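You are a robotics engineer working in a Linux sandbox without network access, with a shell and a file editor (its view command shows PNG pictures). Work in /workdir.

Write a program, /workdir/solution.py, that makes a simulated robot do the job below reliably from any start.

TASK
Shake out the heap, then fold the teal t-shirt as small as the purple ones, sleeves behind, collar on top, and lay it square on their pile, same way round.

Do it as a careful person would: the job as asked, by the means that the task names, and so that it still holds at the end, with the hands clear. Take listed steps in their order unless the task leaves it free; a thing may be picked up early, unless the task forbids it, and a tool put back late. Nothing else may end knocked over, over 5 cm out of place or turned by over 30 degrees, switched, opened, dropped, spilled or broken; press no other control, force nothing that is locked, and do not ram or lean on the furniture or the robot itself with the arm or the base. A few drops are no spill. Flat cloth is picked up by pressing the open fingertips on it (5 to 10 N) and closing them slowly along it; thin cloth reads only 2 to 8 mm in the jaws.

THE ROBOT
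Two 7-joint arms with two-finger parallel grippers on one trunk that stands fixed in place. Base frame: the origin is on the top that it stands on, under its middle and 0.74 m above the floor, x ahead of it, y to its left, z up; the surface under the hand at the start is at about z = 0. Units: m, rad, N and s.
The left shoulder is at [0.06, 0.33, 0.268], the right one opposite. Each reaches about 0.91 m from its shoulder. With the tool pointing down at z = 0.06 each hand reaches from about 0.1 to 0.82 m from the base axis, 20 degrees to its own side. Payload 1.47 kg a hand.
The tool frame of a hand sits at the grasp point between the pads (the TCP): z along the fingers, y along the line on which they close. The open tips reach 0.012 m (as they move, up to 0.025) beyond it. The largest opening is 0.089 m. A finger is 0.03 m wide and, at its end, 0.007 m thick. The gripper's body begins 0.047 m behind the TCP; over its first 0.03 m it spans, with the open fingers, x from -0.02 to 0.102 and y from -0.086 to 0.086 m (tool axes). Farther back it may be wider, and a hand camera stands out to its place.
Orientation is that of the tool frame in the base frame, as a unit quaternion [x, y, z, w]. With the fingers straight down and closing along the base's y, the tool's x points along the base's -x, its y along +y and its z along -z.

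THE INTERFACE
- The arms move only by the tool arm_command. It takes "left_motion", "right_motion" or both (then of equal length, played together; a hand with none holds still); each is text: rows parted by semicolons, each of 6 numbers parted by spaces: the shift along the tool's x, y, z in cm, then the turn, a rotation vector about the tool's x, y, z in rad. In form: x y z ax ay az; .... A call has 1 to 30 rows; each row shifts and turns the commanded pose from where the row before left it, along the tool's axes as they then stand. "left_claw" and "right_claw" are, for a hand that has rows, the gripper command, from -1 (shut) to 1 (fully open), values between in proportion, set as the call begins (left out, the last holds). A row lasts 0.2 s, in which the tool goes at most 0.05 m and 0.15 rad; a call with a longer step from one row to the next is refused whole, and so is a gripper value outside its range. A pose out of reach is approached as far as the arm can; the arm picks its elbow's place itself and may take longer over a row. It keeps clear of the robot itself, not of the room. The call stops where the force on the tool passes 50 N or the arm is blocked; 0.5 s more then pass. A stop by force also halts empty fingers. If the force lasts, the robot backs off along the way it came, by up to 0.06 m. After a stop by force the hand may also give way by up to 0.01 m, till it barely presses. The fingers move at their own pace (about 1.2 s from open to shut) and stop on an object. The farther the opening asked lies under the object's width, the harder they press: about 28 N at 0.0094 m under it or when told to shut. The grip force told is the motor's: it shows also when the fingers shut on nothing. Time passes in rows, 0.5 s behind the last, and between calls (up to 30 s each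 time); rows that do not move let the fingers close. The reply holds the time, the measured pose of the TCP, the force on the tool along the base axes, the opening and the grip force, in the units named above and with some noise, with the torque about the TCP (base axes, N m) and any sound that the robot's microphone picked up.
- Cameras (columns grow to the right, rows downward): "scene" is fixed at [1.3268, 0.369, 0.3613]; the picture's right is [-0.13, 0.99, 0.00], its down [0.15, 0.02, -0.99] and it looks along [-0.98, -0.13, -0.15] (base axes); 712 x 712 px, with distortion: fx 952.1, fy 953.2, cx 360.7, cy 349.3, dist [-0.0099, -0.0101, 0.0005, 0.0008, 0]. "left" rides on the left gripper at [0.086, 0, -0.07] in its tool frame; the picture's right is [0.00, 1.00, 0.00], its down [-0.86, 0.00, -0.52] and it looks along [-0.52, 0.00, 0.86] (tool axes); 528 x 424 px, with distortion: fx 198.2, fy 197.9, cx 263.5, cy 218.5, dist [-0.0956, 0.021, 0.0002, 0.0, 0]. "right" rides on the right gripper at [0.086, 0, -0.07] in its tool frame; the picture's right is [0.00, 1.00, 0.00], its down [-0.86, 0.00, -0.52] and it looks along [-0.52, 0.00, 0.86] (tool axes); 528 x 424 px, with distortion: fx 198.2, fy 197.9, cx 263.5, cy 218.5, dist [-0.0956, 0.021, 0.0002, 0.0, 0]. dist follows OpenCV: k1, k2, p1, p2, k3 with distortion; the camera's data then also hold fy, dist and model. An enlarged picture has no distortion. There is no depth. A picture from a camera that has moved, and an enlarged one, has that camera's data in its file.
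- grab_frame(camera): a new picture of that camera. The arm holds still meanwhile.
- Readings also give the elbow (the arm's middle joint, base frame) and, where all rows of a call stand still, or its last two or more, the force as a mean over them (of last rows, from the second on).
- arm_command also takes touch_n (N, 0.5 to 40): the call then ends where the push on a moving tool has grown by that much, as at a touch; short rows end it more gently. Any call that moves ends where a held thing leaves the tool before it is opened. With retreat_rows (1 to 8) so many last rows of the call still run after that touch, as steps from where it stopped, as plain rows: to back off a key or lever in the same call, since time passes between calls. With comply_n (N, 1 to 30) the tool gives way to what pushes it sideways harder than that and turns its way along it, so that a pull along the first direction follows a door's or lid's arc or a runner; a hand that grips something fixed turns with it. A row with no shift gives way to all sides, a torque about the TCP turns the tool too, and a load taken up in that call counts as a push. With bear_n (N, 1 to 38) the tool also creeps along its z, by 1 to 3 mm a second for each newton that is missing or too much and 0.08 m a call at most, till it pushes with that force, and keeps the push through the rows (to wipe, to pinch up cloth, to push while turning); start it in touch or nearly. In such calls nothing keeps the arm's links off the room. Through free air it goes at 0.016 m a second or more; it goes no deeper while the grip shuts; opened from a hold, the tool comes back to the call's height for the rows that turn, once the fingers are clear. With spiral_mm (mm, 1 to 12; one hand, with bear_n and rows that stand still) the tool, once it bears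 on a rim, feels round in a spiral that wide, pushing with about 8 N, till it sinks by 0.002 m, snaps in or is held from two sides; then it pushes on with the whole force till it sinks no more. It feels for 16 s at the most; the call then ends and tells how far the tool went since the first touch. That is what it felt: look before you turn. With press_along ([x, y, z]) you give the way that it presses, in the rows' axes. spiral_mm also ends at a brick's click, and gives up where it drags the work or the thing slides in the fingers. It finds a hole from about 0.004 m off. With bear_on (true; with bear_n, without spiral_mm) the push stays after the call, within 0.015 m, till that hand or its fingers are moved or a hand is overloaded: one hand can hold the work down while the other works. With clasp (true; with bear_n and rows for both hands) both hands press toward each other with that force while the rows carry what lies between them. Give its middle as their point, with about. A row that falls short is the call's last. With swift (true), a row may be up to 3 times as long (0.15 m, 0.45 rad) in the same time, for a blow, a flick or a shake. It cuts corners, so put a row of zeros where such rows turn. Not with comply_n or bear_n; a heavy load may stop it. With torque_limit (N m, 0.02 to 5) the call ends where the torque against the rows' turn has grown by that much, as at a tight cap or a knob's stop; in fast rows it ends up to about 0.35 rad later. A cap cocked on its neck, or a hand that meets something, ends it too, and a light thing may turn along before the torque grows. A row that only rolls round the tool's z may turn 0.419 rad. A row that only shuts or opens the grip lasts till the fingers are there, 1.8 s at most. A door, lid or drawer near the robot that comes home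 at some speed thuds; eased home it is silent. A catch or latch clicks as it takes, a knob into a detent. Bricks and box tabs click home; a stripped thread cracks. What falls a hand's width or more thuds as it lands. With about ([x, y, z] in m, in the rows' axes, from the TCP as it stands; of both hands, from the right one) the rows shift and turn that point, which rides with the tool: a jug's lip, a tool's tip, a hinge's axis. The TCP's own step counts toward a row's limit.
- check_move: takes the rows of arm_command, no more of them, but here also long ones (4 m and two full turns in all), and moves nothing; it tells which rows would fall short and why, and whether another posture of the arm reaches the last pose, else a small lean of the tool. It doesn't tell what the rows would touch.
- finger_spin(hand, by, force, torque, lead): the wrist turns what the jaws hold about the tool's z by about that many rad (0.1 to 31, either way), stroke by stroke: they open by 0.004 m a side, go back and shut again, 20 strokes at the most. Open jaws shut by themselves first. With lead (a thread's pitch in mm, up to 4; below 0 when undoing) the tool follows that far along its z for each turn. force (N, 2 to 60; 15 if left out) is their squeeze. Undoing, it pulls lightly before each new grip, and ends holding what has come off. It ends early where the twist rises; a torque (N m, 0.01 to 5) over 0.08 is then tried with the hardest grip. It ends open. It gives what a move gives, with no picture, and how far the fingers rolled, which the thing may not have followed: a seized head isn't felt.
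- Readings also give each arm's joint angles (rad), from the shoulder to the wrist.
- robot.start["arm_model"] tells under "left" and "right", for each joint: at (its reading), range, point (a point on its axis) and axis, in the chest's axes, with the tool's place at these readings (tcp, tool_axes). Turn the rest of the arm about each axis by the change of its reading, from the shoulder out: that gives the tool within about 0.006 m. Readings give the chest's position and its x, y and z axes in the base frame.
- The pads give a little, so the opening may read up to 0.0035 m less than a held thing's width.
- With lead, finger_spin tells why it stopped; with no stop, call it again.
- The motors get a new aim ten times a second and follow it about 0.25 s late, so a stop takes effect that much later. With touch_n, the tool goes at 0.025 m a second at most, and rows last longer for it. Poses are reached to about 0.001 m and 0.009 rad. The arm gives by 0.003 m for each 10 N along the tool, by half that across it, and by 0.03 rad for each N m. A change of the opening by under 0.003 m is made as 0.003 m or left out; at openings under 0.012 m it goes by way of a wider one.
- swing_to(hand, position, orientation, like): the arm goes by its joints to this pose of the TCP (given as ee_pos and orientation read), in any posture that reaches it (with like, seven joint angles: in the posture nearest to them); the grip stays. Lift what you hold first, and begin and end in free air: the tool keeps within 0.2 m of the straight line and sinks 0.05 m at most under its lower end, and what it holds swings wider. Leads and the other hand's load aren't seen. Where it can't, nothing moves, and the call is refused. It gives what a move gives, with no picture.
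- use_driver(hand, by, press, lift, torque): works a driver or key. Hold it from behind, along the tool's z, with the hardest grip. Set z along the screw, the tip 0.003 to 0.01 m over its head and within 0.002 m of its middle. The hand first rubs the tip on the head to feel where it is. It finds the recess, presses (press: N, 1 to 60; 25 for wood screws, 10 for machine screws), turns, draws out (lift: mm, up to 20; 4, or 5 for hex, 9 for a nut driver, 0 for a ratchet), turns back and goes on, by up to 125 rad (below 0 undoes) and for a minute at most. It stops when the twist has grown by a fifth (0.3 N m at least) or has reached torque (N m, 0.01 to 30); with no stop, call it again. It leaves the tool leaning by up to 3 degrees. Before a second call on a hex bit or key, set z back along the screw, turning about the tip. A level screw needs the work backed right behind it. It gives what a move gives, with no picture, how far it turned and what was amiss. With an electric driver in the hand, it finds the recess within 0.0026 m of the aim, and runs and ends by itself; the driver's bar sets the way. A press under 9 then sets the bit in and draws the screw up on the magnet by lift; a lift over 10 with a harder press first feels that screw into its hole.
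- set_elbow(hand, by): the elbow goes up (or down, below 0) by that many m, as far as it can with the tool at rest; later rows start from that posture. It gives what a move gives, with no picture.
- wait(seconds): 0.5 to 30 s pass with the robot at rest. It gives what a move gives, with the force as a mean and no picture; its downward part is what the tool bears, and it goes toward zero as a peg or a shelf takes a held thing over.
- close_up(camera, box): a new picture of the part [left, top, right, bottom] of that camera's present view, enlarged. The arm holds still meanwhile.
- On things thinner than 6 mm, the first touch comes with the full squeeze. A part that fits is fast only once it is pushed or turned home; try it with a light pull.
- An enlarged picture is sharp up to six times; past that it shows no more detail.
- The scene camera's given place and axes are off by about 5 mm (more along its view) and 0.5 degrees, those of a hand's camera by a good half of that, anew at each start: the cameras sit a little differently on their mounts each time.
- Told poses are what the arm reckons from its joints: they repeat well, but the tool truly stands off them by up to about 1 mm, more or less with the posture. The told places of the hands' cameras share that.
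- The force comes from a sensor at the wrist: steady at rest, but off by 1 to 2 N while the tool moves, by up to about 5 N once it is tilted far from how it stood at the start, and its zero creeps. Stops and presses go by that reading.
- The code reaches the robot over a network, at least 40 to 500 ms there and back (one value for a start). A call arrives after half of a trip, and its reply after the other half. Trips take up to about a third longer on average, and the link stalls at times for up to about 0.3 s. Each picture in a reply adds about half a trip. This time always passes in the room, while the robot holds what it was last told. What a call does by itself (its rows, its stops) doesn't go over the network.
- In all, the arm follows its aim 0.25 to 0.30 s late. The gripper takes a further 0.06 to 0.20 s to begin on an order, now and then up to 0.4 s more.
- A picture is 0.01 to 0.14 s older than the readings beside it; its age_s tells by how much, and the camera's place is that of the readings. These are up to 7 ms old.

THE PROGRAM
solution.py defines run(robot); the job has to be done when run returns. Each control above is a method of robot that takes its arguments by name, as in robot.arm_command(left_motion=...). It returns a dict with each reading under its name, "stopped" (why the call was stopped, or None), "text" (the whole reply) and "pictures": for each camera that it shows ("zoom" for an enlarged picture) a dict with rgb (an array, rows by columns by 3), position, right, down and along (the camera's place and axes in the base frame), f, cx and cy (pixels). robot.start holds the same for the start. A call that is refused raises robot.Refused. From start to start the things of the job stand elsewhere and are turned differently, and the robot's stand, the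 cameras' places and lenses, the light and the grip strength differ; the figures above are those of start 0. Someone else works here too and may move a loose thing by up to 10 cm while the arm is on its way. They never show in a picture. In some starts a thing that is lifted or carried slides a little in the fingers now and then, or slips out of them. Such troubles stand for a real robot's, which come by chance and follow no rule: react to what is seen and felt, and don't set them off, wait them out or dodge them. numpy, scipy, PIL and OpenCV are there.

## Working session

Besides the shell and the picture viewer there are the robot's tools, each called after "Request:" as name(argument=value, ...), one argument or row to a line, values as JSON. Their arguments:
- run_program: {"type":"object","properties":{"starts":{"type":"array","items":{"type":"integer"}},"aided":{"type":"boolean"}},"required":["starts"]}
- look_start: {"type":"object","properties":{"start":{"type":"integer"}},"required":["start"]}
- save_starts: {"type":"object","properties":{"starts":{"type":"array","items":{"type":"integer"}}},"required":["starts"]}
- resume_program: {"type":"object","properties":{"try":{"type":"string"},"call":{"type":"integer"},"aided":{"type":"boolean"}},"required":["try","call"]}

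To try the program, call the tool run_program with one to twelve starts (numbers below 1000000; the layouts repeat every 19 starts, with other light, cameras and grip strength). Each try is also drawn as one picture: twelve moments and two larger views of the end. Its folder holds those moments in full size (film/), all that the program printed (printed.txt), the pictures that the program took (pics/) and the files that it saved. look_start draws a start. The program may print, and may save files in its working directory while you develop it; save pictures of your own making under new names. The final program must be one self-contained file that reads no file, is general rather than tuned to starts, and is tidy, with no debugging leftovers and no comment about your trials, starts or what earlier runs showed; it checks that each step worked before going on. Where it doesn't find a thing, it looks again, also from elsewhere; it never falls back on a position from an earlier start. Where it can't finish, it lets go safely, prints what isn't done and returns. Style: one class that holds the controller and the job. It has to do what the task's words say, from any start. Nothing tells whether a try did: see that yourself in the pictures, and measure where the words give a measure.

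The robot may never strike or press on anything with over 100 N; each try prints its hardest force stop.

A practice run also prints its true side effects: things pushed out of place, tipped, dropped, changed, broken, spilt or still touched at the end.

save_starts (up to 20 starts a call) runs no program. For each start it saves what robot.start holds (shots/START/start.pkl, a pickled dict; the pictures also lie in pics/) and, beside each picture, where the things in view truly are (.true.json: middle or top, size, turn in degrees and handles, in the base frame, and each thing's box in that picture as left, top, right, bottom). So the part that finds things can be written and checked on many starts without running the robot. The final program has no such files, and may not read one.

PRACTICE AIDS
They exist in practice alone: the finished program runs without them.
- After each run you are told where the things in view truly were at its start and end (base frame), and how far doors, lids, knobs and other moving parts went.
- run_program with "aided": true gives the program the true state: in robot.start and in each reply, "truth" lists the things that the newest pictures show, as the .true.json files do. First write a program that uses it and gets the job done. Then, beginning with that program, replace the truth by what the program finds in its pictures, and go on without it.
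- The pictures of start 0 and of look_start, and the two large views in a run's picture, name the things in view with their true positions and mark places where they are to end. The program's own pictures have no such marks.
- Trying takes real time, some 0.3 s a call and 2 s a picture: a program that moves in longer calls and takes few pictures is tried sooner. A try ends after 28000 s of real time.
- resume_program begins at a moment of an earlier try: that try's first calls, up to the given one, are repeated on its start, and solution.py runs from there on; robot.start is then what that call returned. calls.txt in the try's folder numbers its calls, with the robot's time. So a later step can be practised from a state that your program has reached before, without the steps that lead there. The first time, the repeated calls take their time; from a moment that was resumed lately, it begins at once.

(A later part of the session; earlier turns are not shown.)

View /workdir/tmp/a.jpg

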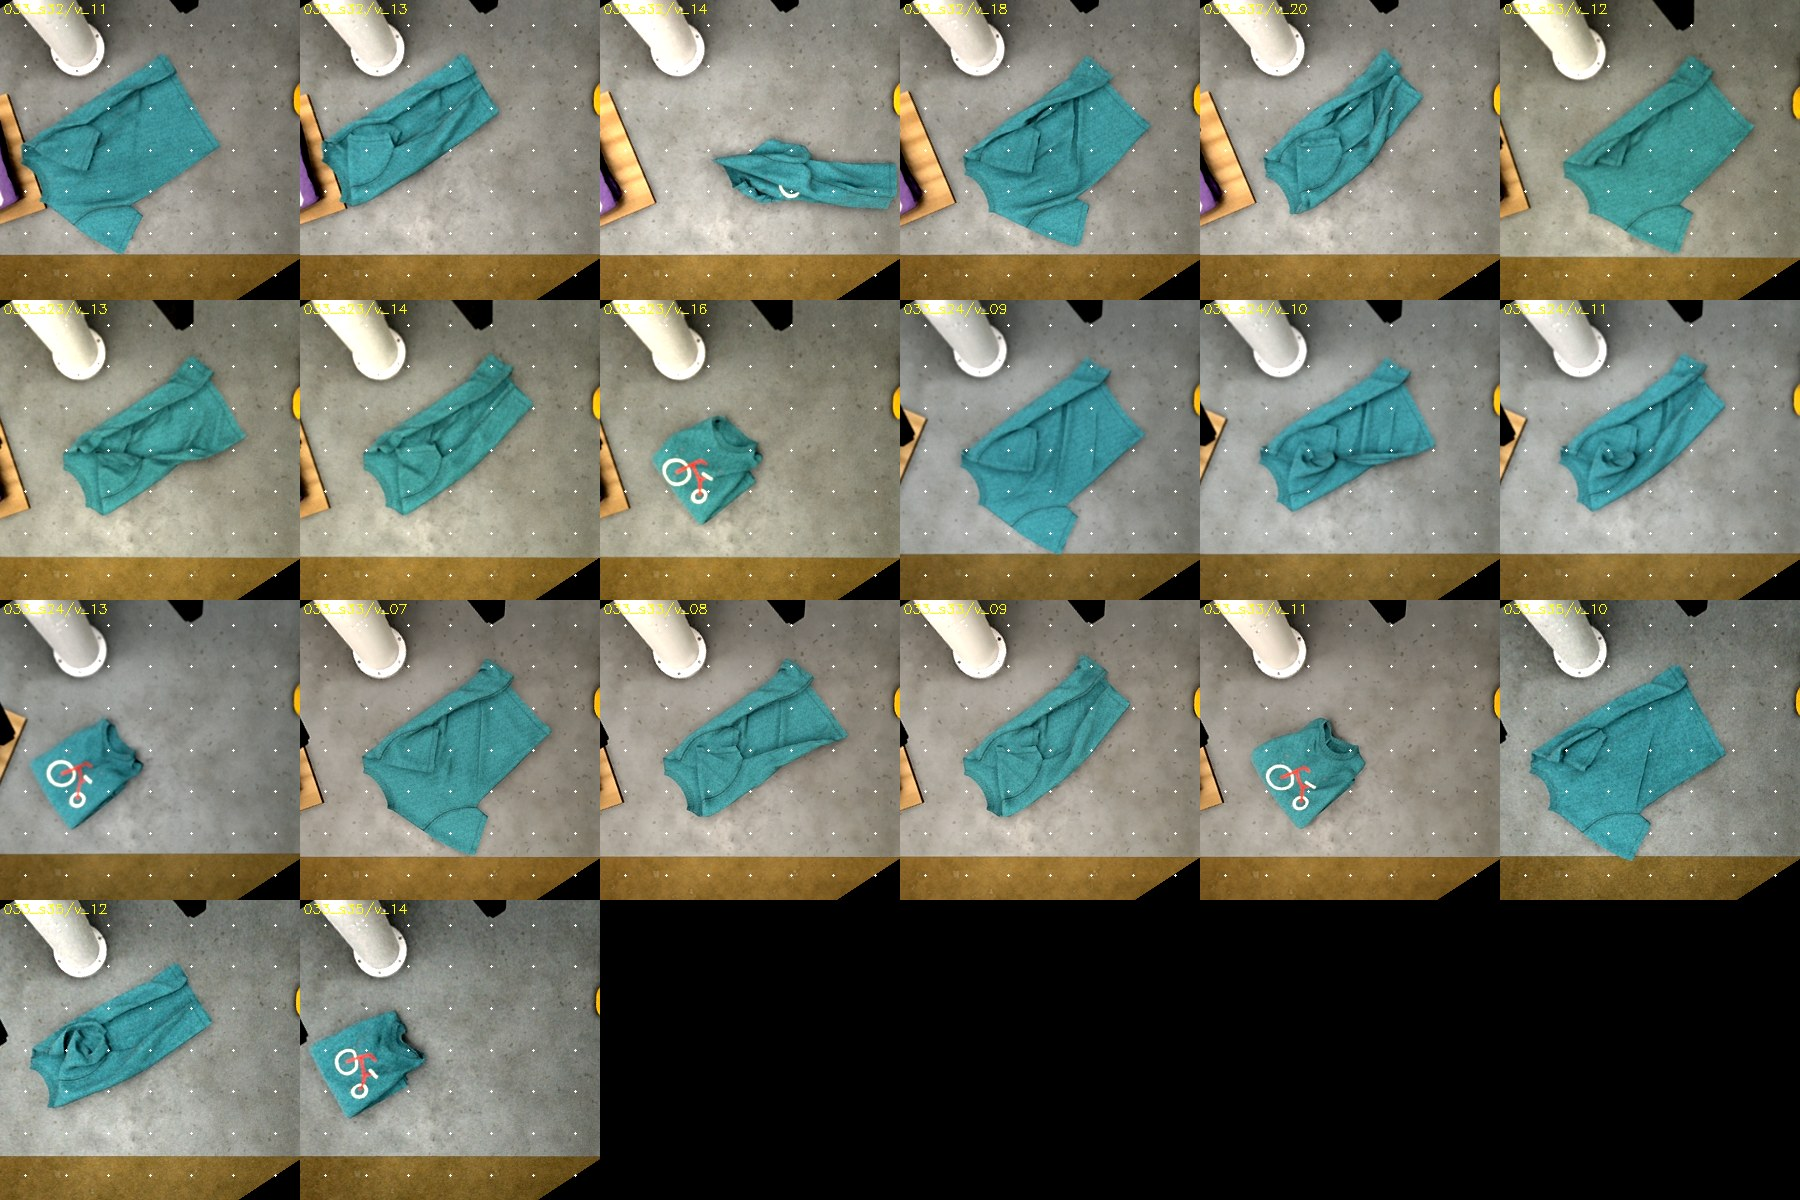

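```bash
cd /workdir; for s in 32 35 24; do echo == $s; awk '/tuck:True/{c++} c==1' runs/033_start$s/log.txt | head -34 | cut -c1-190 | grep -v "fit_outline"; done
```

```text
== 32
> spread [{1:G((0.362,0.285) in97) 0:G((0.347,0.680) in-162)} 0.367 [(0.320,0.315) 140]] {tuck:True}
> pinch [{1:[(0.362,0.285,0.033 y7 l13@7) (-0.126,0.992)] 0:[(0.347,0.680,0.033 y-72 l0@0) (-0.953,-0.302)]}] 
  #117 t=234.9/1366 swi l p=[0.346 0.68  0.133] F=[0.2 0.5 0.1] w=0.0888 e=[0.11 0.38 0.56] q=[-0.8  0.1 -0.1  2.3  0.   0.8 -2.2]
  #118 t=238.0/1369 swi r p=[0.341 0.282 0.133] F=[ 0.   0.4 -0.1] w=0.0244 e=[ 0.14 -0.12  0.46] q=[ 1.2  0.7 -0.   1.3 -0.2  1.   1.2]
  #119 t=240.3/1376 arm l p=[0.346 0.68  0.033] F=[0.  0.4 0.3] w=0.0360 e=[0.15 0.43 0.53] q=[-0.9  0.3 -0.   2.3  0.   0.5 -2.2]
  #119 t=240.3/1376 arm r p=[0.362 0.286 0.034] F=[ 0.1  0.2 -0.2] w=0.0355 e=[ 0.16 -0.09  0.41] q=[ 1.2  0.9 -0.   1.3 -0.2  0.8  1.2]
  #120 t=241.6/1384 arm r p=[0.362 0.288 0.028] F=[-0.4 -0.1  4.9] w=0.0360 e=[ 0.16 -0.09  0.41] q=[ 1.2  0.9 -0.   1.3 -0.2  0.8  1.2]
  #121 t=243.4/1401 arm r p=[0.36  0.305 0.029] F=[-0.5 -1.9  7.4] w=0.0019 e=[ 0.16 -0.08  0.39] q=[ 1.2  1.  -0.   1.2 -0.2  0.9  1.2]
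  #122 t=244.7/1412 arm l p=[0.347 0.681 0.027] F=[0.2 0.2 4.7] w=0.0360 e=[0.15 0.44 0.53] q=[-0.9  0.3 -0.   2.3  0.   0.5 -2.2]
  #123 t=246.4/1428 arm l p=[0.331 0.676 0.027] F=[ 1.4 -0.6  6.8] w=0.0019 e=[0.14 0.43 0.54] q=[-0.9  0.3 -0.   2.4  0.   0.5 -2.2]
  #124 t=250.0/1461 arm l p=[0.481 0.484 0.516] F=[ 0.   0.3 -0.2] w=0.0019 e=[0.1  0.34 0.56] q=[-0.5 -0.   0.2  1.2  0.   1.8 -0.9]
  #124 t=250.0/1461 arm r p=[0.479 0.119 0.514] F=[-0.2  0.4 -0.5] w=0.0019 e=[ 0.11 -0.28  0.56] q=[ 0.7  0.1  0.1  1.4 -0.   1.   0.8]
  #125 t=251.7/1479 arm l p=[0.48  0.483 0.518] F=[0.7 0.  0.8] w=0.0019 e=[0.1  0.34 0.56] q=[-0.5 -0.   0.2  1.2  0.   1.8 -0.9]
  #125 t=251.7/1479 arm r p=[0.477 0.119 0.516] F=[-0.2  0.9  0.2] w=0.0019 e=[ 0.11 -0.28  0.56] q=[ 0.7  0.1  0.1  1.4 -0.   1.   0.8]
  #126 t=255.0/1499 arm l p=[0.643 0.617 0.108] F=[ 0.1  0.1 -0.5] w=0.0019 e=[0.26 0.45 0.45] q=[-0.6  0.7  0.2  1.3 -0.1  1.1 -0.9]
  #126 t=255.0/1499 arm r p=[0.645 0.247 0.11 ] F=[-0.1  0.4 -0.6] w=0.0019 e=[ 0.26 -0.14  0.38] q=[ 0.8  1.   0.   1.2 -0.1  0.2  0.8]
  #127 t=260.1/1545 arm l p=[0.039 0.552 0.035] F=[ 0.6  0.6 -0.1] w=0.0019 e=[0.05 0.37 0.56] q=[-1.2 -0.1 -0.4  2.7 -0.   0.9 -1.3]
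  #127 t=260.1/1545 arm r p=[0.319 0.316 0.034] F=[0.  0.  1.1] w=0.0019 e=[ 0.19 -0.1   0.41] q=[ 1.   0.9  0.2  1.3 -0.2  0.8  0.4]
  #128 t=263.0/1571 arm l p=[0.103 0.615 0.036] F=[0.5 0.  0.3] w=0.0019 e=[0.05 0.33 0.56] q=[-1.2 -0.2 -0.2  2.9 -0.1  0.4 -1. ]
  #129 t=264.6/1584 arm l p=[0.103 0.615 0.036] F=[ 0.3  0.1 -0.2] w=0.0248 e=[0.05 0.33 0.56] q=[-1.2 -0.2 -0.2  2.9 -0.1  0.4 -1. ]
  #129 t=264.6/1584 arm r p=[0.32  0.315 0.034] F=[ 0.3  0.3 -0.2] w=0.0248 e=[ 0.19 -0.1   0.41] q=[ 1.   0.9  0.2  1.3 -0.2  0.8  0.4]
  #130 t=266.3/1597 arm l p=[0.12  0.632 0.041] F=[ 0.   0.  -0.4] w=0.0248 e=[0.06 0.35 0.56] q=[-1.2 -0.1 -0.2  2.8 -0.1  0.4 -1. ]
  #130 t=266.3/1597 arm r p=[0.334 0.303 0.039] F=[ 0.1  0.5 -0.2] w=0.0248 e=[ 0.19 -0.11  0.42] q=[ 1.   0.9  0.2  1.4 -0.2  0.8  0.4]
  #131 t=268.3/1612 arm l p=[0.12  0.632 0.126] F=[0.2 0.5 0.1] w=0.0248 e=[0.02 0.27 0.56] q=[-1.2 -0.4 -0.2  2.7 -0.1  0.8 -0.9]
  #131 t=268.3/1612 arm r p=[0.303 0.231 0.124] F=[ 0.4  0.  -0.2] w=0.0252 e=[ 0.16 -0.18  0.5 ] q=[ 0.9  0.5  0.3  1.8 -0.2  0.7  0.4]
  #132 t=270.2/1613 swi r p=[ 0.4  -0.1   0.35] F=[ 0.3  0.2 -0.2] w=0.0252 e=[ 0.04 -0.33  0.56] q=[ 0.4 -0.2  0.2  1.9  0.   1.4 -0. ]
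  #133 t=272.2/1616 swi l p=[0.32 0.5  0.45] F=[0.2 0.1 0. ] w=0.0248 e=[-0.06  0.27  0.53] q=[-0.5 -0.7 -0.   2.  -0.   1.6  0. ]
  #134 t=274.1/1618 arm l p=[0.32 0.5  0.45] F=[ 0.1  0.6 -0.2] w=0.0883 e=[-0.06  0.27  0.53] q=[-0.5 -0.7 -0.   2.  -0.   1.6  0. ]
  #135 PIC v_11 left 
= survey [plan Fit(O=(0.195,0.604) th=-65 n=0 off=1.000 sc=0.976) Fit(O=(0.160,0.583) th=-57 n=0 off=1.000 sc=1.000) True]
== 35
> spread [{1:G((0.384,0.306) in99) 0:G((0.347,0.701) in-160)} 0.367 [(0.320,0.315) 140]] {tuck:True}
> pinch [{1:[(0.384,0.311,0.033 y34 l16@34) (-0.164,0.987)] 0:[(0.347,0.701,0.033 y-70 l0@0) (-0.941,-0.339)]}] 
  #98 t=190.8/1140 swi l p=[0.346 0.7   0.132] F=[ 0.  -0.1 -0.2] w=0.0888 e=[0.12 0.4  0.55] q=[-0.8  0.1 -0.1  2.2  0.   0.8 -2.2]
  #99 t=192.7/1143 swi r p=[0.361 0.295 0.133] F=[-0.5  0.3  0. ] w=0.0252 e=[ 0.15 -0.12  0.46] q=[ 1.2  0.7 -0.   1.4 -0.2  0.8  0.7]
  #100 t=194.3/1148 arm l p=[0.348 0.701 0.033] F=[ 0.1 -0.2 -0.1] w=0.0356 e=[0.15 0.44 0.53] q=[-0.9  0.3 -0.   2.2  0.   0.6 -2.1]
  #100 t=194.3/1148 arm r p=[0.384 0.311 0.034] F=[-0.7  0.  -0.2] w=0.0364 e=[ 0.17 -0.09  0.4 ] q=[ 1.2  0.9 -0.   1.3 -0.2  0.6  0.7]
  #101 t=195.6/1154 arm r p=[0.384 0.314 0.029] F=[-1.1 -0.5  4.9] w=0.0367 e=[ 0.17 -0.09  0.4 ] q=[ 1.2  0.9 -0.   1.3 -0.2  0.6  0.7]
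  #102 t=197.2/1166 arm r p=[0.376 0.326 0.03 ] F=[-0.4 -1.8  7.8] w=0.0025 e=[ 0.17 -0.08  0.39] q=[ 1.2  1.  -0.   1.3 -0.2  0.7  0.7]
  #103 t=198.5/1177 arm l p=[0.348 0.701 0.027] F=[-0.2 -0.8  3.8] w=0.0356 e=[0.15 0.45 0.52] q=[-0.9  0.4 -0.   2.2  0.   0.6 -2.1]
  #104 t=200.1/1195 arm l p=[0.333 0.696 0.027] F=[0.3 0.  6.4] w=0.0020 e=[0.15 0.44 0.53] q=[-0.9  0.3 -0.   2.3  0.   0.5 -2.2]
  #105 t=203.7/1228 arm l p=[0.478 0.485 0.517] F=[ 0.2 -0.2 -0.5] w=0.0020 e=[0.1  0.34 0.56] q=[-0.5 -0.   0.2  1.2  0.   1.8 -0.9]
  #105 t=203.7/1228 arm r p=[0.478 0.118 0.514] F=[-0.4 -0.1 -0.8] w=0.0025 e=[ 0.11 -0.28  0.56] q=[ 0.8  0.1  0.1  1.4 -0.   1.   0.4]
  #106 t=206.1/1251 arm l p=[0.478 0.484 0.518] F=[ 0.3 -0.2 -0.4] w=0.0020 e=[0.1  0.34 0.56] q=[-0.5 -0.   0.2  1.2  0.   1.8 -0.9]
  #106 t=206.1/1251 arm r p=[0.477 0.118 0.515] F=[-0.3  0.1 -0.7] w=0.0025 e=[ 0.11 -0.28  0.56] q=[ 0.7  0.1  0.1  1.4 -0.   1.   0.4]
  #107 t=209.2/1273 arm l p=[0.649 0.618 0.111] F=[ 0.  -0.1 -0.6] w=0.0020 e=[0.26 0.45 0.45] q=[-0.6  0.7  0.2  1.3 -0.1  1.1 -0.9]
  #107 t=209.2/1273 arm r p=[0.65  0.251 0.11 ] F=[-0.5  0.  -0.6] w=0.0025 e=[ 0.26 -0.14  0.37] q=[ 0.8  1.   0.   1.2 -0.   0.2  0.3]
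  #108 t=214.3/1320 arm l p=[0.038 0.55  0.033] F=[-0.1  0.5 -0.3] w=0.0020 e=[0.05 0.37 0.56] q=[-1.2 -0.1 -0.4  2.7 -0.   0.9 -1.3]
  #108 t=214.3/1320 arm r p=[0.32  0.315 0.034] F=[-0.3  0.3  0.1] w=0.0025 e=[ 0.18 -0.1   0.41] q=[ 1.   0.9  0.2  1.3 -0.2  0.8 -0. ]
  #109 t=217.2/1346 arm l p=[0.103 0.613 0.037] F=[ 0.4 -0.3  0.5] w=0.0020 e=[0.05 0.33 0.56] q=[-1.2 -0.2 -0.2  2.9 -0.1  0.4 -1. ]
  #110 t=218.7/1360 arm l p=[0.103 0.612 0.035] F=[0.1 0.1 0.2] w=0.0252 e=[0.05 0.33 0.57] q=[-1.2 -0.2 -0.2  2.9 -0.1  0.4 -1. ]
  #110 t=218.7/1360 arm r p=[0.32  0.315 0.034] F=[-0.4  0.1 -0.1] w=0.0252 e=[ 0.18 -0.1   0.41] q=[ 1.   0.9  0.2  1.3 -0.2  0.8 -0. ]
  #111 t=220.3/1377 arm l p=[0.121 0.629 0.041] F=[ 0.1  0.  -0.1] w=0.0252 e=[0.05 0.35 0.57] q=[-1.2 -0.1 -0.2  2.8 -0.1  0.4 -1. ]
  #111 t=220.3/1377 arm r p=[0.336 0.302 0.038] F=[-0.4  0.1 -0.4] w=0.0255 e=[ 0.19 -0.11  0.42] q=[ 1.   0.9  0.2  1.4 -0.2  0.8 -0.1]
  #112 t=221.7/1386 arm l p=[0.12  0.629 0.126] F=[ 0.   0.  -0.4] w=0.0252 e=[0.03 0.27 0.56] q=[-1.2 -0.4 -0.2  2.8 -0.1  0.8 -1. ]
  #112 t=221.7/1386 arm r p=[0.304 0.231 0.124] F=[-0.5  0.   0. ] w=0.0255 e=[ 0.16 -0.18  0.5 ] q=[ 0.9  0.5  0.3  1.8 -0.2  0.7 -0.1]
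  #113 t=224.2/1391 swi r p=[ 0.4   -0.099  0.35 ] F=[-0.2  0.  -0.4] w=0.0255 e=[ 0.04 -0.33  0.56] q=[ 0.4 -0.2  0.2  1.9  0.   1.4 -0. ]
  #114 t=226.3/1393 swi l p=[0.32 0.5  0.45] F=[ 0.   0.  -0.3] w=0.0252 e=[-0.06  0.27  0.53] q=[-0.5 -0.7 -0.   2.  -0.   1.6  0. ]
  #115 t=227.9/1394 arm l p=[0.32 0.5  0.45] F=[ 0.2  0.1 -0.3] w=0.0888 e=[-0.06  0.27  0.53] q=[-0.5 -0.7 -0.   2.  -0.   1.6  0. ]
  #116 PIC v_10 left 
= survey [plan Fit(O=(0.210,0.621) th=-64 n=0 off=1.000 sc=0.976) Fit(O=(0.176,0.606) th=-60 n=0 off=1.000 sc=1.000) True]
== 24
> spread [{1:G((0.466,0.349) in119) 0:G((0.280,0.701) in-141)} 0.367 [(0.320,0.315) 140]] {tuck:True}
> pinch [{1:[(0.466,0.350,0.033 y30 l39@30) (-0.479,0.878)] 0:[(0.280,0.701,0.033 y-51 l0@0) (-0.772,-0.635)]}] 
  #90 t=169.2/1104 swi l p=[0.281 0.701 0.133] F=[ 0.  -0.5 -0.3] w=0.0888 e=[0.09 0.38 0.56] q=[-0.9  0.  -0.1  2.3  0.   0.8 -1.9]
  #91 t=171.4/1107 swi r p=[0.408 0.316 0.133] F=[-0.2  0.   0.1] w=0.0244 e=[ 0.15 -0.12  0.46] q=[ 1.2  0.7 -0.1  1.5 -0.7  0.5  1.2]
  #92 t=173.8/1120 arm l p=[0.28  0.701 0.033] F=[-0.1 -0.3 -0.4] w=0.0352 e=[0.12 0.43 0.54] q=[-1.   0.2 -0.   2.4  0.   0.5 -1.9]
  #92 t=173.8/1120 arm r p=[0.466 0.35  0.033] F=[-0.1  0.   0.4] w=0.0355 e=[ 0.18 -0.08  0.36] q=[ 1.1  1.1 -0.1  1.2 -0.7  0.4  1.2]
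  #93 t=175.0/1130 arm r p=[0.467 0.35  0.03 ] F=[-0.4 -0.8  5. ] w=0.0355 e=[ 0.18 -0.07  0.36] q=[ 1.1  1.1 -0.1  1.2 -0.7  0.3  1.2]
  #94 t=176.6/1144 arm r p=[0.458 0.366 0.03 ] F=[ 0.8 -1.4  6.9] w=0.0019 e=[ 0.18 -0.07  0.34] q=[ 1.2  1.1 -0.1  1.1 -0.7  0.4  1.2]
  #95 t=177.8/1153 arm l p=[0.281 0.702 0.027] F=[-0.5 -1.8  5.7] w=0.0360 e=[0.13 0.44 0.54] q=[-1.   0.3 -0.   2.4  0.   0.5 -1.9]
  #96 t=179.5/1167 arm l p=[0.268 0.691 0.027] F=[ 1.  -0.9  6.8] w=0.0024 e=[0.12 0.43 0.54] q=[-1.   0.2 -0.   2.4  0.   0.5 -1.9]
  #97 t=183.1/1199 arm l p=[0.48  0.483 0.516] F=[ 0.1 -0.4 -0.6] w=0.0024 e=[0.1  0.34 0.56] q=[-0.6 -0.   0.3  1.3  0.   1.8 -0.9]
  #97 t=183.1/1199 arm r p=[0.482 0.119 0.514] F=[-0.1  0.1 -0.2] w=0.0019 e=[ 0.12 -0.28  0.55] q=[ 0.5  0.1  0.4  1.4 -0.1  1.1  0.8]
  #98 t=185.5/1219 arm l p=[0.479 0.483 0.517] F=[ 0.1 -0.5 -0.9] w=0.0024 e=[0.1  0.34 0.56] q=[-0.7 -0.   0.3  1.3  0.   1.8 -0.9]
  #98 t=185.5/1219 arm r p=[0.482 0.119 0.514] F=[ 0.3  0.2 -0.2] w=0.0019 e=[ 0.12 -0.28  0.55] q=[ 0.4  0.1  0.4  1.4 -0.1  1.1  0.8]
  #99 t=188.5/1244 arm l p=[0.645 0.617 0.112] F=[ 0.  -0.5 -0.5] w=0.0024 e=[0.26 0.46 0.45] q=[-0.6  0.7  0.3  1.3 -0.2  1.1 -0.9]
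  #99 t=188.5/1244 arm r p=[0.645 0.249 0.113] F=[ 0.   0.  -0.2] w=0.0019 e=[ 0.28 -0.15  0.38] q=[ 0.7  1.   0.2  1.2 -0.4  0.2  1. ]
  #100 t=193.5/1292 arm l p=[0.038 0.549 0.034] F=[ 0.  -0.2  0.1] w=0.0024 e=[0.05 0.37 0.56] q=[-1.4 -0.1 -0.3  2.7 -0.   0.9 -1.3]
  #100 t=193.5/1292 arm r p=[0.32  0.315 0.035] F=[0.  0.2 1.9] w=0.0019 e=[ 0.21 -0.11  0.4 ] q=[ 0.9  0.9  0.4  1.3 -0.5  0.8  0.5]
  #101 t=196.3/1317 arm l p=[0.103 0.612 0.037] F=[ 0.  -0.9  0.1] w=0.0024 e=[0.06 0.33 0.57] q=[-1.3 -0.2 -0.1  2.9 -0.   0.4 -1.1]
  #102 t=198.5/1334 arm l p=[0.102 0.612 0.037] F=[ 0.  -0.2 -0.2] w=0.0252 e=[0.06 0.33 0.57] q=[-1.3 -0.2 -0.1  2.9 -0.   0.4 -1.1]
  #102 t=198.5/1334 arm r p=[0.32  0.315 0.035] F=[0.2 0.2 0.4] w=0.0248 e=[ 0.21 -0.11  0.4 ] q=[ 0.9  0.9  0.5  1.3 -0.5  0.8  0.5]
  #103 t=199.5/1340 arm l p=[0.121 0.63  0.04 ] F=[-0.2 -0.3 -0.5] w=0.0252 e=[0.06 0.35 0.56] q=[-1.3 -0.1 -0.1  2.8 -0.   0.4 -1. ]
  #103 t=199.5/1340 arm r p=[0.335 0.302 0.038] F=[-0.1  0.2  0.3] w=0.0248 e=[ 0.22 -0.12  0.41] q=[ 0.8  0.9  0.5  1.4 -0.5  0.8  0.5]
  #104 t=200.8/1349 arm l p=[0.121 0.629 0.125] F=[-0.1 -0.5 -0.2] w=0.0252 e=[0.04 0.26 0.56] q=[-1.3 -0.4 -0.   2.8 -0.   0.8 -1. ]
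  #104 t=200.8/1349 arm r p=[0.304 0.231 0.124] F=[0.1 0.1 0.3] w=0.0248 e=[ 0.19 -0.19  0.5 ] q=[ 0.7  0.5  0.6  1.8 -0.4  0.8  0.5]
  #105 t=202.5/1351 swi r p=[ 0.4   -0.1    0.351] F=[0.2 0.3 0.4] w=0.0248 e=[ 0.04 -0.33  0.57] q=[ 0.3 -0.2  0.2  1.9  0.1  1.4 -0. ]
  #106 t=204.5/1354 swi l p=[0.32 0.5  0.45] F=[ 0.1 -0.4 -0.2] w=0.0252 e=[-0.06  0.27  0.53] q=[-0.5 -0.7 -0.   2.  -0.   1.6  0. ]
  #107 t=206.3/1356 arm l p=[0.32 0.5  0.45] F=[ 0.1 -0.1 -0.5] w=0.0888 e=[-0.06  0.27  0.53] q=[-0.5 -0.7 -0.   2.  -0.   1.6  0. ]
  #108 PIC v_09 left 
= survey [plan Fit(O=(0.195,0.689) th=-64 n=0 off=1.000 sc=0.927) Fit(O=(0.144,0.627) th=-50 n=0 off=1.000 sc=1.000) True]
```

```bash
cd /workdir; for s in 22 23 24 31 33 34 35 37; do echo == $s; awk '/> fold_in_half/{c++} c==1' runs/033_start$s/log.txt | awk '/> lay_on/{exit} {print}' | cut -c1-190 | sed -n '1,2p;9,30p' | sed 's/ e=.*//' ; done
```

```text
== 22
> fold_in_half [plan Fit(O=(0.123,0.638) th=-46 n=0 off=1.000 sc=0.733)] 
> pinch [{1:[(0.346,0.304,0.033 y44 l14@74) (-0.692,0.721)] 0:[(0.458,0.390,0.033 y44 l11@-177) (-0.692,0.721)]} 0.044 0.500] 
  #181 t=382.4/2194 arm l p=[0.459 0.389 0.028] F=[-1.6 -1.6  5.8] w=0.0445
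  #182 t=384.2/2211 arm l p=[0.444 0.406 0.028] F=[ 0.3 -0.4  6.7] w=0.0039
  #183 t=386.9/2244 arm l p=[0.633 0.207 0.107] F=[-0.1 -0.1  0.2] w=0.0035
  #183 t=386.9/2244 arm r p=[0.522 0.122 0.105] F=[-0.2 -0.8 -0.3] w=0.0027
  #184 t=390.6/2283 arm l p=[0.356 0.497 0.044] F=[-0.1 -0.2  1.1] w=0.0035
  #184 t=390.6/2283 arm r p=[0.268 0.389 0.045] F=[-0.1 -1.2  0.9] w=0.0027
  #185 t=392.3/2302 arm l p=[0.356 0.497 0.044] F=[-0.4  0.5  0.6] w=0.0250
  #185 t=392.3/2302 arm r p=[0.268 0.389 0.045] F=[-0.4 -1.1  0.3] w=0.0250
  #186 t=394.1/2319 arm l p=[0.336 0.519 0.047] F=[-0.2  0.   0.5] w=0.0250
  #186 t=394.1/2319 arm r p=[0.249 0.411 0.048] F=[ 0.1 -1.1  0.1] w=0.0250
  #187 t=396.6/2333 arm l p=[0.352 0.526 0.133] F=[-0.2 -0.3  0.7] w=0.0250
  #187 t=396.6/2333 arm r p=[0.224 0.3   0.134] F=[ 0.  -1.1  0. ] w=0.0250
  #188 t=398.9/2335 swi r p=[ 0.4  -0.1   0.35] F=[-0.6 -0.8 -0.2] w=0.0250
== 23
> fold_in_half [plan Fit(O=(0.135,0.657) th=-50 n=0 off=1.000 sc=0.775)] 
> pinch [{1:[(0.342,0.298,0.033 y40 l14@69) (-0.638,0.770)] 0:[(0.451,0.386,0.033 y40 l11@179) (-0.638,0.770)]} 0.044 0.500] 
  #208 t=432.0/2535 arm l p=[0.452 0.384 0.028] F=[-2.1 -2.4  7. ] w=0.0442
  #209 t=433.8/2548 arm l p=[0.438 0.403 0.028] F=[-0.9 -0.3  6.5] w=0.0032
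  #210 t=436.9/2572 arm l p=[0.59  0.219 0.107] F=[-0.1 -0.5  0. ] w=0.0032
  #210 t=436.9/2572 arm r p=[0.481 0.132 0.106] F=[0.8 0.1 0.2] w=0.0019
  #211 t=441.3/2604 arm l p=[0.336 0.525 0.044] F=[-1.1 -1.2  1. ] w=0.0032
  #211 t=441.3/2604 arm r p=[0.231 0.433 0.044] F=[0.4 0.3 0.1] w=0.0019
  #212 t=442.8/2615 arm l p=[0.336 0.525 0.044] F=[-1.3 -1.2  1. ] w=0.0253
  #212 t=442.8/2615 arm r p=[0.231 0.433 0.044] F=[0.3 0.5 0.1] w=0.0253
  #213 t=444.3/2625 arm l p=[0.317 0.548 0.048] F=[-0.6 -1.5  1.2] w=0.0253
  #213 t=444.3/2625 arm r p=[0.212 0.455 0.049] F=[0.8 0.1 0.3] w=0.0253
  #214 t=446.2/2630 arm l p=[0.335 0.56  0.133] F=[-0.6 -1.1  0.9] w=0.0253
  #214 t=446.2/2630 arm r p=[0.193 0.335 0.134] F=[ 0.8  0.4 -0.1] w=0.0253
  #215 t=449.0/2632 swi r p=[ 0.401 -0.1    0.35 ] F=[0.1 0.5 0.4] w=0.0253
== 24
> fold_in_half [plan Fit(O=(0.139,0.643) th=-53 n=0 off=1.000 sc=0.758)] 
> pinch [{1:[(0.319,0.289,0.033 y37 l14@67) (-0.602,0.799)] 0:[(0.440,0.360,0.033 y37 l11@176) (-0.602,0.799)]} 0.044 0.500] 
  #136 t=251.6/1599 arm l p=[0.442 0.357 0.027] F=[-1.  -2.8  7.5] w=0.0451
  #137 t=253.3/1622 arm l p=[0.429 0.376 0.029] F=[ 1.6 -1.6  6.1] w=0.0036
  #138 t=255.7/1644 arm l p=[0.606 0.142 0.106] F=[-0.2 -0.5 -0.2] w=0.0036
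  #138 t=255.7/1644 arm r p=[0.482 0.072 0.107] F=[ 0.   0.4 -0.2] w=0.0032
  #139 t=259.3/1683 arm l p=[0.367 0.458 0.044] F=[ 0.3 -0.7  0.2] w=0.0036
  #139 t=259.3/1683 arm r p=[0.271 0.357 0.045] F=[0.2 0.1 2. ] w=0.0032
  #140 t=260.9/1700 arm l p=[0.367 0.458 0.044] F=[ 0.3 -0.3  0. ] w=0.0244
  #140 t=260.9/1700 arm r p=[0.271 0.357 0.044] F=[-0.1  0.2  0.7] w=0.0252
  #141 t=262.5/1714 arm l p=[0.35  0.481 0.048] F=[ 0.2 -0.5 -0.1] w=0.0244
  #141 t=262.5/1714 arm r p=[0.252 0.381 0.049] F=[0.  0.2 0.3] w=0.0252
  #142 t=264.7/1729 arm l p=[0.367 0.487 0.133] F=[ 0.4 -0.3 -0.1] w=0.0244
  #142 t=264.7/1729 arm r p=[0.229 0.277 0.133] F=[0.2 0.2 0.1] w=0.0252
  #143 t=266.7/1731 swi r p=[ 0.4  -0.1   0.35] F=[0.3 0.3 0.1] w=0.0252
== 31
> fold_in_half [plan Fit(O=(0.122,0.633) th=-47 n=0 off=1.000 sc=0.842)] 
> pinch [{1:[(0.339,0.300,0.033 y43 l14@73) (-0.684,0.729)] 0:[(0.456,0.380,0.033 y43 l11@-177) (-0.684,0.729)]} 0.044 0.500] 
  #106 t=246.7/1500 arm l p=[0.459 0.378 0.028] F=[-1.5 -2.2  6.9] w=0.0445
  #107 t=248.7/1527 arm l p=[0.444 0.395 0.028] F=[ 0.1 -0.1  7.2] w=0.0023
  #108 t=251.4/1556 arm l p=[0.631 0.195 0.106] F=[-0.3  0.7 -0.3] w=0.0023
  #108 t=251.4/1556 arm r p=[0.511 0.116 0.105] F=[-0.2  1.1 -1.1] w=0.0044
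  #109 t=255.3/1597 arm l p=[0.352 0.494 0.044] F=[-0.2 -0.2  0.7] w=0.0023
  #109 t=255.3/1597 arm r p=[0.269 0.378 0.045] F=[-0.2  1.   1. ] w=0.0044
  #110 t=256.9/1617 arm l p=[0.353 0.494 0.044] F=[-0.4  0.3  0.2] w=0.0252
  #110 t=256.9/1617 arm r p=[0.269 0.378 0.044] F=[-0.1  1.3  0.5] w=0.0252
  #111 t=259.0/1634 arm l p=[0.332 0.516 0.048] F=[-0.3  0.2  0. ] w=0.0252
  #111 t=259.0/1634 arm r p=[0.25  0.4   0.049] F=[ 0.1  0.8 -0.3] w=0.0252
  #112 t=261.6/1655 arm l p=[0.349 0.522 0.133] F=[-0.4  0.3  0. ] w=0.0252
  #112 t=261.6/1655 arm r p=[0.225 0.292 0.133] F=[ 0.3  0.8 -1.2] w=0.0252
  #113 t=264.0/1657 swi r p=[ 0.4  -0.1   0.35] F=[ 0.1  0.8 -0.2] w=0.0256
== 33
> fold_in_half [plan Fit(O=(0.139,0.649) th=-50 n=0 off=1.000 sc=0.692)] 
> pinch [{1:[(0.339,0.299,0.033 y40 l14@69) (-0.639,0.769)] 0:[(0.455,0.378,0.033 y40 l11@179) (-0.639,0.769)]} 0.044 0.500] 
  #105 t=192.4/1155 arm l p=[0.456 0.377 0.028] F=[-2.4 -3.1  8. ] w=0.0448
  #106 t=194.0/1177 arm l p=[0.443 0.395 0.029] F=[ 0.8 -1.5  6.3] w=0.0032
  #107 t=197.0/1211 arm l p=[0.597 0.207 0.105] F=[0.1 0.  0.2] w=0.0029
  #107 t=197.0/1211 arm r p=[0.479 0.128 0.105] F=[ 0.7  0.  -0.5] w=0.0020
  #108 t=201.2/1262 arm l p=[0.343 0.515 0.045] F=[ 0.7 -0.4  0.1] w=0.0029
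  #108 t=201.2/1262 arm r p=[0.247 0.412 0.044] F=[1.4 0.3 0.6] w=0.0020
  #109 t=202.4/1276 arm l p=[0.344 0.515 0.045] F=[ 0.5 -0.3  0.1] w=0.0248
  #109 t=202.4/1276 arm r p=[0.247 0.412 0.044] F=[1.1 0.3 0.1] w=0.0252
  #110 t=203.9/1291 arm l p=[0.326 0.538 0.049] F=[ 0.3 -0.6  0. ] w=0.0248
  #110 t=203.9/1291 arm r p=[0.23  0.434 0.049] F=[ 1.3  0.5 -0.4] w=0.0252
  #111 t=206.1/1305 arm l p=[0.344 0.549 0.134] F=[ 0.6 -0.2  0.1] w=0.0248
  #111 t=206.1/1305 arm r p=[0.208 0.319 0.133] F=[ 1.5  0.3 -0.5] w=0.0252
  #112 t=208.4/1308 swi r p=[ 0.4  -0.1   0.35] F=[ 0.1  0.1 -0.2] w=0.0252
== 34
> fold_in_half [plan Fit(O=(0.138,0.641) th=-53 n=0 off=1.000 sc=0.842)] 
> pinch [{1:[(0.318,0.281,0.033 y37 l14@66) (-0.596,0.803)] 0:[(0.436,0.356,0.033 y37 l11@176) (-0.596,0.803)]} 0.044 0.500] 
  #163 t=317.9/1881 arm l p=[0.437 0.355 0.027] F=[-2.7 -2.7  6.7] w=0.0447
  #164 t=319.6/1905 arm l p=[0.425 0.373 0.028] F=[-0.3 -1.1  6.4] w=0.0040
  #165 t=322.9/1939 arm l p=[0.602 0.134 0.106] F=[-0.6 -0.3  0. ] w=0.0040
  #165 t=322.9/1939 arm r p=[0.483 0.059 0.106] F=[-0.1  0.1 -0.3] w=0.0027
  #166 t=327.2/1984 arm l p=[0.368 0.448 0.047] F=[-0.5 -0.6  0.4] w=0.0040
  #166 t=327.2/1984 arm r p=[0.261 0.355 0.044] F=[ 0.1 -0.3 -0.3] w=0.0027
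  #167 t=329.3/2012 arm l p=[0.368 0.449 0.046] F=[-0.2 -0.3  0.3] w=0.0252
  #167 t=329.3/2012 arm r p=[0.262 0.353 0.044] F=[ 0.1  0.1 -0.3] w=0.0248
  #168 t=331.0/2030 arm l p=[0.35  0.472 0.051] F=[-0.3 -0.4  0.1] w=0.0252
  #168 t=331.0/2030 arm r p=[0.245 0.378 0.048] F=[ 0.  -0.3 -0.3] w=0.0248
  #169 t=333.3/2033 arm l p=[0.37  0.476 0.136] F=[-0.5 -0.4 -0.2] w=0.0252
  #169 t=333.3/2033 arm r p=[0.224 0.274 0.133] F=[ 0.2 -0.3 -0.3] w=0.0248
  #170 t=335.2/2034 swi r p=[ 0.401 -0.1    0.35 ] F=[ 0.1 -0.1 -0.3] w=0.0248
== 35
> fold_in_half [plan Fit(O=(0.165,0.607) th=-60 n=0 off=1.000 sc=0.842)] 
> pinch [{1:[(0.304,0.221,0.033 y30 l14@59) (-0.493,0.870)] 0:[(0.437,0.270,0.033 y30 l11@169) (-0.493,0.870)]} 0.044 0.500] 
  #144 t=275.6/1653 arm l p=[0.438 0.267 0.027] F=[-1.8 -1.8  6.7] w=0.0445
  #145 t=277.3/1673 arm l p=[0.427 0.288 0.027] F=[ 1.1 -1.2  5.9] w=0.0000
  #146 t=279.8/1697 arm l p=[0.427 0.288 0.028] F=[-0.2  1.   1.5] w=0.0437
  #147 t=280.9/1707 arm l p=[0.426 0.288 0.08 ] F=[ 0.1  0.1 -0.2] w=0.0437
  #148 t=282.3/1721 arm l p=[0.431 0.28  0.032] F=[0.1 0.1 0. ] w=0.0437
  #149 t=283.6/1736 arm l p=[0.432 0.278 0.027] F=[-2.5 -3.5  8.2] w=0.0445
  #150 t=285.2/1753 arm l p=[0.421 0.299 0.027] F=[-0.1 -1.   6.7] w=0.0031
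  #151 t=287.5/1775 arm l p=[0.556 0.059 0.105] F=[-0.1  0.1  0.1] w=0.0028
  #151 t=287.5/1775 arm r p=[0.427 0.001 0.111] F=[ 0.   0.4 -0.8] w=0.0036
  #152 t=291.1/1807 arm l p=[0.353 0.417 0.047] F=[0.1 0.2 0.2] w=0.0028
  #152 t=291.1/1807 arm r p=[0.24  0.334 0.044] F=[0.  0.3 0.8] w=0.0036
  #153 t=293.1/1829 arm l p=[0.354 0.416 0.047] F=[0.1 0.6 0.6] w=0.0249
  #153 t=293.1/1829 arm r p=[0.239 0.336 0.044] F=[-0.2  0.5  0.3] w=0.0244
  #154 t=294.0/1840 arm l p=[0.339 0.444 0.051] F=[-0.3  0.5  0.1] w=0.0249
  #154 t=294.0/1840 arm r p=[0.226 0.36  0.048] F=[-0.2  0.4  0.2] w=0.0249
  #155 t=295.6/1851 arm l p=[0.365 0.446 0.137] F=[ 0.1  0.6 -0.1] w=0.0249
  #155 t=295.6/1851 arm r p=[0.213 0.259 0.133] F=[-0.7  0.1 -0.1] w=0.0249
  #156 t=297.3/1854 swi r p=[ 0.4  -0.1   0.35] F=[-0.3  0.3 -0.3] w=0.0249
== 37
> fold_in_half [plan Fit(O=(0.137,0.651) th=-51 n=0 off=1.000 sc=0.833)] 
> pinch [{1:[(0.330,0.299,0.033 y39 l14@68) (-0.625,0.780)] 0:[(0.450,0.372,0.033 y39 l11@178) (-0.625,0.780)]} 0.044 0.500] 
  #164 t=327.8/2030 arm l p=[0.451 0.371 0.028] F=[-1.7 -2.1  6.9] w=0.0444
  #165 t=329.6/2045 arm l p=[0.438 0.389 0.028] F=[ 0.5 -1.5  6. ] w=0.0036
  #166 t=332.7/2072 arm l p=[0.611 0.173 0.105] F=[-0.2  0.  -0.4] w=0.0036
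  #166 t=332.7/2072 arm r p=[0.491 0.098 0.107] F=[-0.2 -0.1  0.1] w=0.0029
  #167 t=337.0/2113 arm l p=[0.357 0.487 0.045] F=[-0.3  0.  -0.1] w=0.0036
  #167 t=337.0/2113 arm r p=[0.262 0.385 0.046] F=[-0.4 -0.3  1.3] w=0.0029
  #168 t=338.3/2128 arm l p=[0.357 0.487 0.045] F=[-0.3  0.3 -0.2] w=0.0244
  #168 t=338.3/2128 arm r p=[0.262 0.385 0.046] F=[-0.5 -0.2  1. ] w=0.0248
  #169 t=340.1/2147 arm l p=[0.339 0.509 0.049] F=[ 0.   0.3 -0.2] w=0.0244
  #169 t=340.1/2147 arm r p=[0.244 0.408 0.05 ] F=[-0.5 -0.3  0.8] w=0.0248
  #170 t=342.4/2157 arm l p=[0.357 0.518 0.134] F=[-0.2  0.1 -0.2] w=0.0244
  #170 t=342.4/2157 arm r p=[0.222 0.298 0.135] F=[-0.5 -0.4  0.8] w=0.0248
  #171 t=345.3/2159 swi r p=[ 0.4  -0.1   0.35] F=[-0.3  0.   0.2] w=0.0248
```

```bash
cd /workdir; sed -n '/def release/,/def shake/p' w/old029/b_move.py; diff <(sed -n '/def release/,/def shake/p' runs/030_start19/solution.py) <(sed -n '/def release/,/def shake/p' w/b_move.py); grep -l "did not get" runs/030_*/log.txt; for s in 19 20 21 25 27 28 29 30; do echo == $s; awk '/> fold_in_half/{c++} c==1' runs/030_start$s/log.txt | awk '/> lay_on/{exit} {print}' | cut -c1-190 | tail -9 | sed 's/ e=.*q=/ /' | grep -v "arm l"; done
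```

```text
    def release(self, outward):
        """Lets go; each hand leaves outward, so that its inner finger lays the pinched edge flat."""
        poses = {h: self.pose(h) for h in outward}
        self.holding -= set(outward)
        self.play({h: [pose] for h, pose in poses.items()}, 0.025)
        with suppress(RuntimeError):            # a hand that is held up goes straight up from there
            self.move({h: p._replace(xy=p.xy + outward[h], z=p.z + 0.004) for h, p in poses.items()})
        poses = {h: self.pose(h) for h in outward}
        self.move({h: p._replace(xy=p.xy - 0.05 * p.lean, z=p.z + 0.085) for h, p in poses.items()})

    def shake(self):
9c9,11
<         self.move({h: p._replace(xy=p.xy - 0.05 * p.lean, z=p.z + 0.085) for h, p in poses.items()})
---
>         back = {h: unit(BASE[h] - p.xy) * np.clip(abs(BASE[h] - p.xy) - 0.62, 0, 0.09) for h, p in poses.items()}
>         self.move(*({h: p._replace(xy=p.xy - k * 0.05 * p.lean + k * k * back[h], z=p.z + k * 0.085)
>                      for h, p in poses.items()} for k in (0.4, 1)))
== 19
  #171 t=317.8/1696 arm r p=[0.255 0.405 0.045] F=[-0.6 -0.1  0.5] w=0.0024 [ 1.1  1.   0.2  1.3 -0.1  0.4  0.6]
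  #172 t=319.4/1711 arm r p=[0.255 0.404 0.045] F=[-0.9  0.2  0.4] w=0.0245 [ 1.1  1.   0.2  1.3 -0.1  0.4  0.6]
  #173 t=321.1/1724 arm r p=[0.237 0.428 0.05 ] F=[-0.6  0.   0.1] w=0.0245 [ 1.2  1.   0.2  1.3 -0.2  0.4  0.7]
  #174 t=322.9/1734 arm r p=[0.234 0.402 0.134] F=[-0.7  0.   0.2] w=0.0245 [ 1.1  0.8  0.3  1.4 -0.1  0.4  0.7]
  #175 t=324.9/1736 swi r p=[ 0.4   -0.101  0.35 ] F=[-0.4 -0.1  0.1] w=0.0245 [ 0.4 -0.2  0.2  1.9  0.   1.4 -0. ]
== 20
  #263 t=559.3/2744 arm r p=[0.266 0.357 0.046] F=[-0.2 -0.8  0.8] w=0.0040 [1.1 0.9 0.2 1.3 0.  0.7 0.6]
  #264 t=560.8/2760 arm r p=[0.267 0.356 0.045] F=[-0.7 -0.4 -0.1] w=0.0248 [1.1 0.9 0.2 1.3 0.  0.7 0.6]
  #265 t=562.0/2768 arm r p=[0.248 0.381 0.049] F=[-0.5 -0.6 -0.7] w=0.0248 [1.2 0.9 0.2 1.3 0.  0.6 0.6]
  #266 t=564.0/2777 arm r p=[0.249 0.364 0.133] F=[-0.4 -0.7 -0.9] w=0.0248 [1.2 0.7 0.2 1.4 0.  0.7 0.6]
  #267 t=566.9/2779 swi r p=[ 0.401 -0.1    0.35 ] F=[-0.1 -0.6 -0.6] w=0.0248 [ 0.4 -0.2  0.2  1.9  0.   1.4 -0. ]
== 21
  #185 t=379.9/2006 arm r p=[0.206 0.442 0.044] F=[ 0.6 -1.2  1.7] w=0.0029 [1.3 1.  0.1 1.2 0.1 0.3 0.6]
  #186 t=382.1/2026 arm r p=[0.206 0.442 0.044] F=[ 0.  -0.3  1.7] w=0.0244 [1.3 1.  0.1 1.2 0.1 0.3 0.6]
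  #187 t=384.1/2045 arm r p=[0.19  0.466 0.049] F=[ 0.4 -1.3  0.4] w=0.0247 [1.3 1.1 0.1 1.2 0.1 0.2 0.7]
  #188 t=386.6/2056 arm r p=[0.189 0.439 0.117] F=[ 0.4 -1.   0.2] w=0.0247 [1.3 0.9 0.1 1.4 0.1 0.2 0.7]
  #189 t=389.0/2059 swi r p=[ 0.4  -0.1   0.35] F=[ 0.5 -0.8  0.2] w=0.0247 [ 0.8 -0.2 -0.2  1.9 -0.   1.4  0. ]
== 25
  #194 t=348.1/1849 arm r p=[0.229 0.417 0.047] F=[-0.6 -0.1  0.5] w=0.0024 [ 1.1  1.   0.3  1.3 -0.1  0.4  0.6]
  #195 t=350.3/1872 arm r p=[0.229 0.416 0.047] F=[-0.9 -0.2  0.6] w=0.0244 [ 1.1  1.   0.3  1.3 -0.1  0.4  0.6]
  #196 t=351.3/1886 arm r p=[0.208 0.439 0.05 ] F=[-0.9 -0.1 -0.4] w=0.0244 [ 1.2  1.   0.3  1.2 -0.1  0.3  0.6]
  #197 t=353.1/1899 arm r p=[0.21  0.411 0.135] F=[-0.2  0.1  0.1] w=0.0244 [ 1.1  0.8  0.3  1.4 -0.   0.4  0.6]
  #198 t=355.3/1901 swi r p=[ 0.4   -0.101  0.35 ] F=[-0.2  0.3 -0.5] w=0.0244 [ 0.4 -0.2  0.2  1.9  0.   1.4 -0. ]
== 27
  #171 t=336.1/1770 arm r p=[0.252 0.377 0.046] F=[ 0.5 -0.7  0.5] w=0.0020 [1.2 0.9 0.2 1.3 0.1 0.6 0.6]
  #172 t=337.7/1784 arm r p=[0.252 0.377 0.045] F=[ 0.  -0.2 -0.1] w=0.0250 [1.2 0.9 0.2 1.3 0.1 0.6 0.6]
  #173 t=339.5/1799 arm r p=[0.235 0.401 0.051] F=[ 0.1 -0.3 -0.1] w=0.0250 [1.2 0.9 0.2 1.3 0.1 0.5 0.6]
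  #174 t=341.4/1815 arm r p=[0.237 0.379 0.136] F=[ 0.4 -0.4 -0.1] w=0.0254 [1.2 0.7 0.2 1.4 0.1 0.6 0.6]
  #175 t=343.5/1818 swi r p=[ 0.4  -0.1   0.35] F=[ 0.1 -0.3 -0.2] w=0.0254 [ 0.4 -0.2  0.2  1.9  0.   1.4 -0. ]
== 28
  #129 t=269.9/1386 arm r p=[0.247 0.387 0.045] F=[-0.6  1.1  0.1] w=0.0029 [1.2 0.9 0.2 1.3 0.1 0.5 0.5]
  #130 t=271.6/1399 arm r p=[0.247 0.387 0.045] F=[-0.9  1.4  0.1] w=0.0247 [1.2 0.9 0.2 1.3 0.1 0.5 0.5]
  #131 t=273.4/1414 arm r p=[0.23  0.41  0.048] F=[-0.7  1.6  0.3] w=0.0247 [1.2 1.  0.2 1.3 0.1 0.5 0.5]
  #132 t=275.4/1424 arm r p=[0.23  0.388 0.133] F=[-0.5  1.6 -0.2] w=0.0247 [1.2 0.7 0.2 1.4 0.1 0.5 0.5]
  #133 t=277.7/1426 swi r p=[ 0.4  -0.1   0.35] F=[-0.5  0.3 -0.4] w=0.0247 [ 0.8 -0.2 -0.2  1.9 -0.   1.4  0. ]
== 29
  #178 t=354.3/1989 arm r p=[0.279 0.364 0.045] F=[ 0.1 -0.3  0.6] w=0.0040 [ 1.1  0.9  0.2  1.3 -0.1  0.6  0.6]
  #179 t=355.6/2005 arm r p=[0.279 0.364 0.044] F=[ 0.1 -0.2  0.2] w=0.0248 [ 1.1  0.9  0.2  1.3 -0.1  0.6  0.6]
  #180 t=357.4/2020 arm r p=[0.261 0.386 0.049] F=[ 0.  -0.6  0.1] w=0.0248 [ 1.1  0.9  0.2  1.3 -0.1  0.5  0.6]
  #181 t=359.3/2033 arm r p=[0.259 0.368 0.133] F=[ 0.2 -0.5  0. ] w=0.0248 [ 1.1  0.7  0.3  1.4 -0.1  0.6  0.6]
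  #182 t=361.5/2035 swi r p=[ 0.4   -0.101  0.35 ] F=[ 0.1 -0.2  0.1] w=0.0248 [ 0.4 -0.2  0.2  1.9  0.   1.4 -0. ]
== 30
  #179 t=378.6/1920 arm r p=[0.294 0.359 0.043] F=[ 0.  -0.3  0.5] w=0.0019 [ 1.1  0.9  0.2  1.3 -0.2  0.6  0.6]
  #180 t=380.1/1936 arm r p=[0.294 0.359 0.044] F=[-0.2  0.   0.6] w=0.0253 [ 1.1  0.9  0.2  1.3 -0.2  0.6  0.6]
  #181 t=381.9/1953 arm r p=[0.275 0.381 0.048] F=[-0.1 -0.2  0.2] w=0.0253 [ 1.1  0.9  0.2  1.3 -0.2  0.5  0.7]
  #182 t=383.4/1966 arm r p=[0.272 0.363 0.133] F=[ 0.2 -0.2  0.8] w=0.0253 [ 1.1  0.7  0.2  1.4 -0.2  0.6  0.7]
  #183 t=386.3/1970 swi r p=[ 0.4  -0.1   0.35] F=[ 0.1 -0.2  0. ] w=0.0253 [ 0.4 -0.2  0.2  1.9  0.   1.4 -0. ]
```

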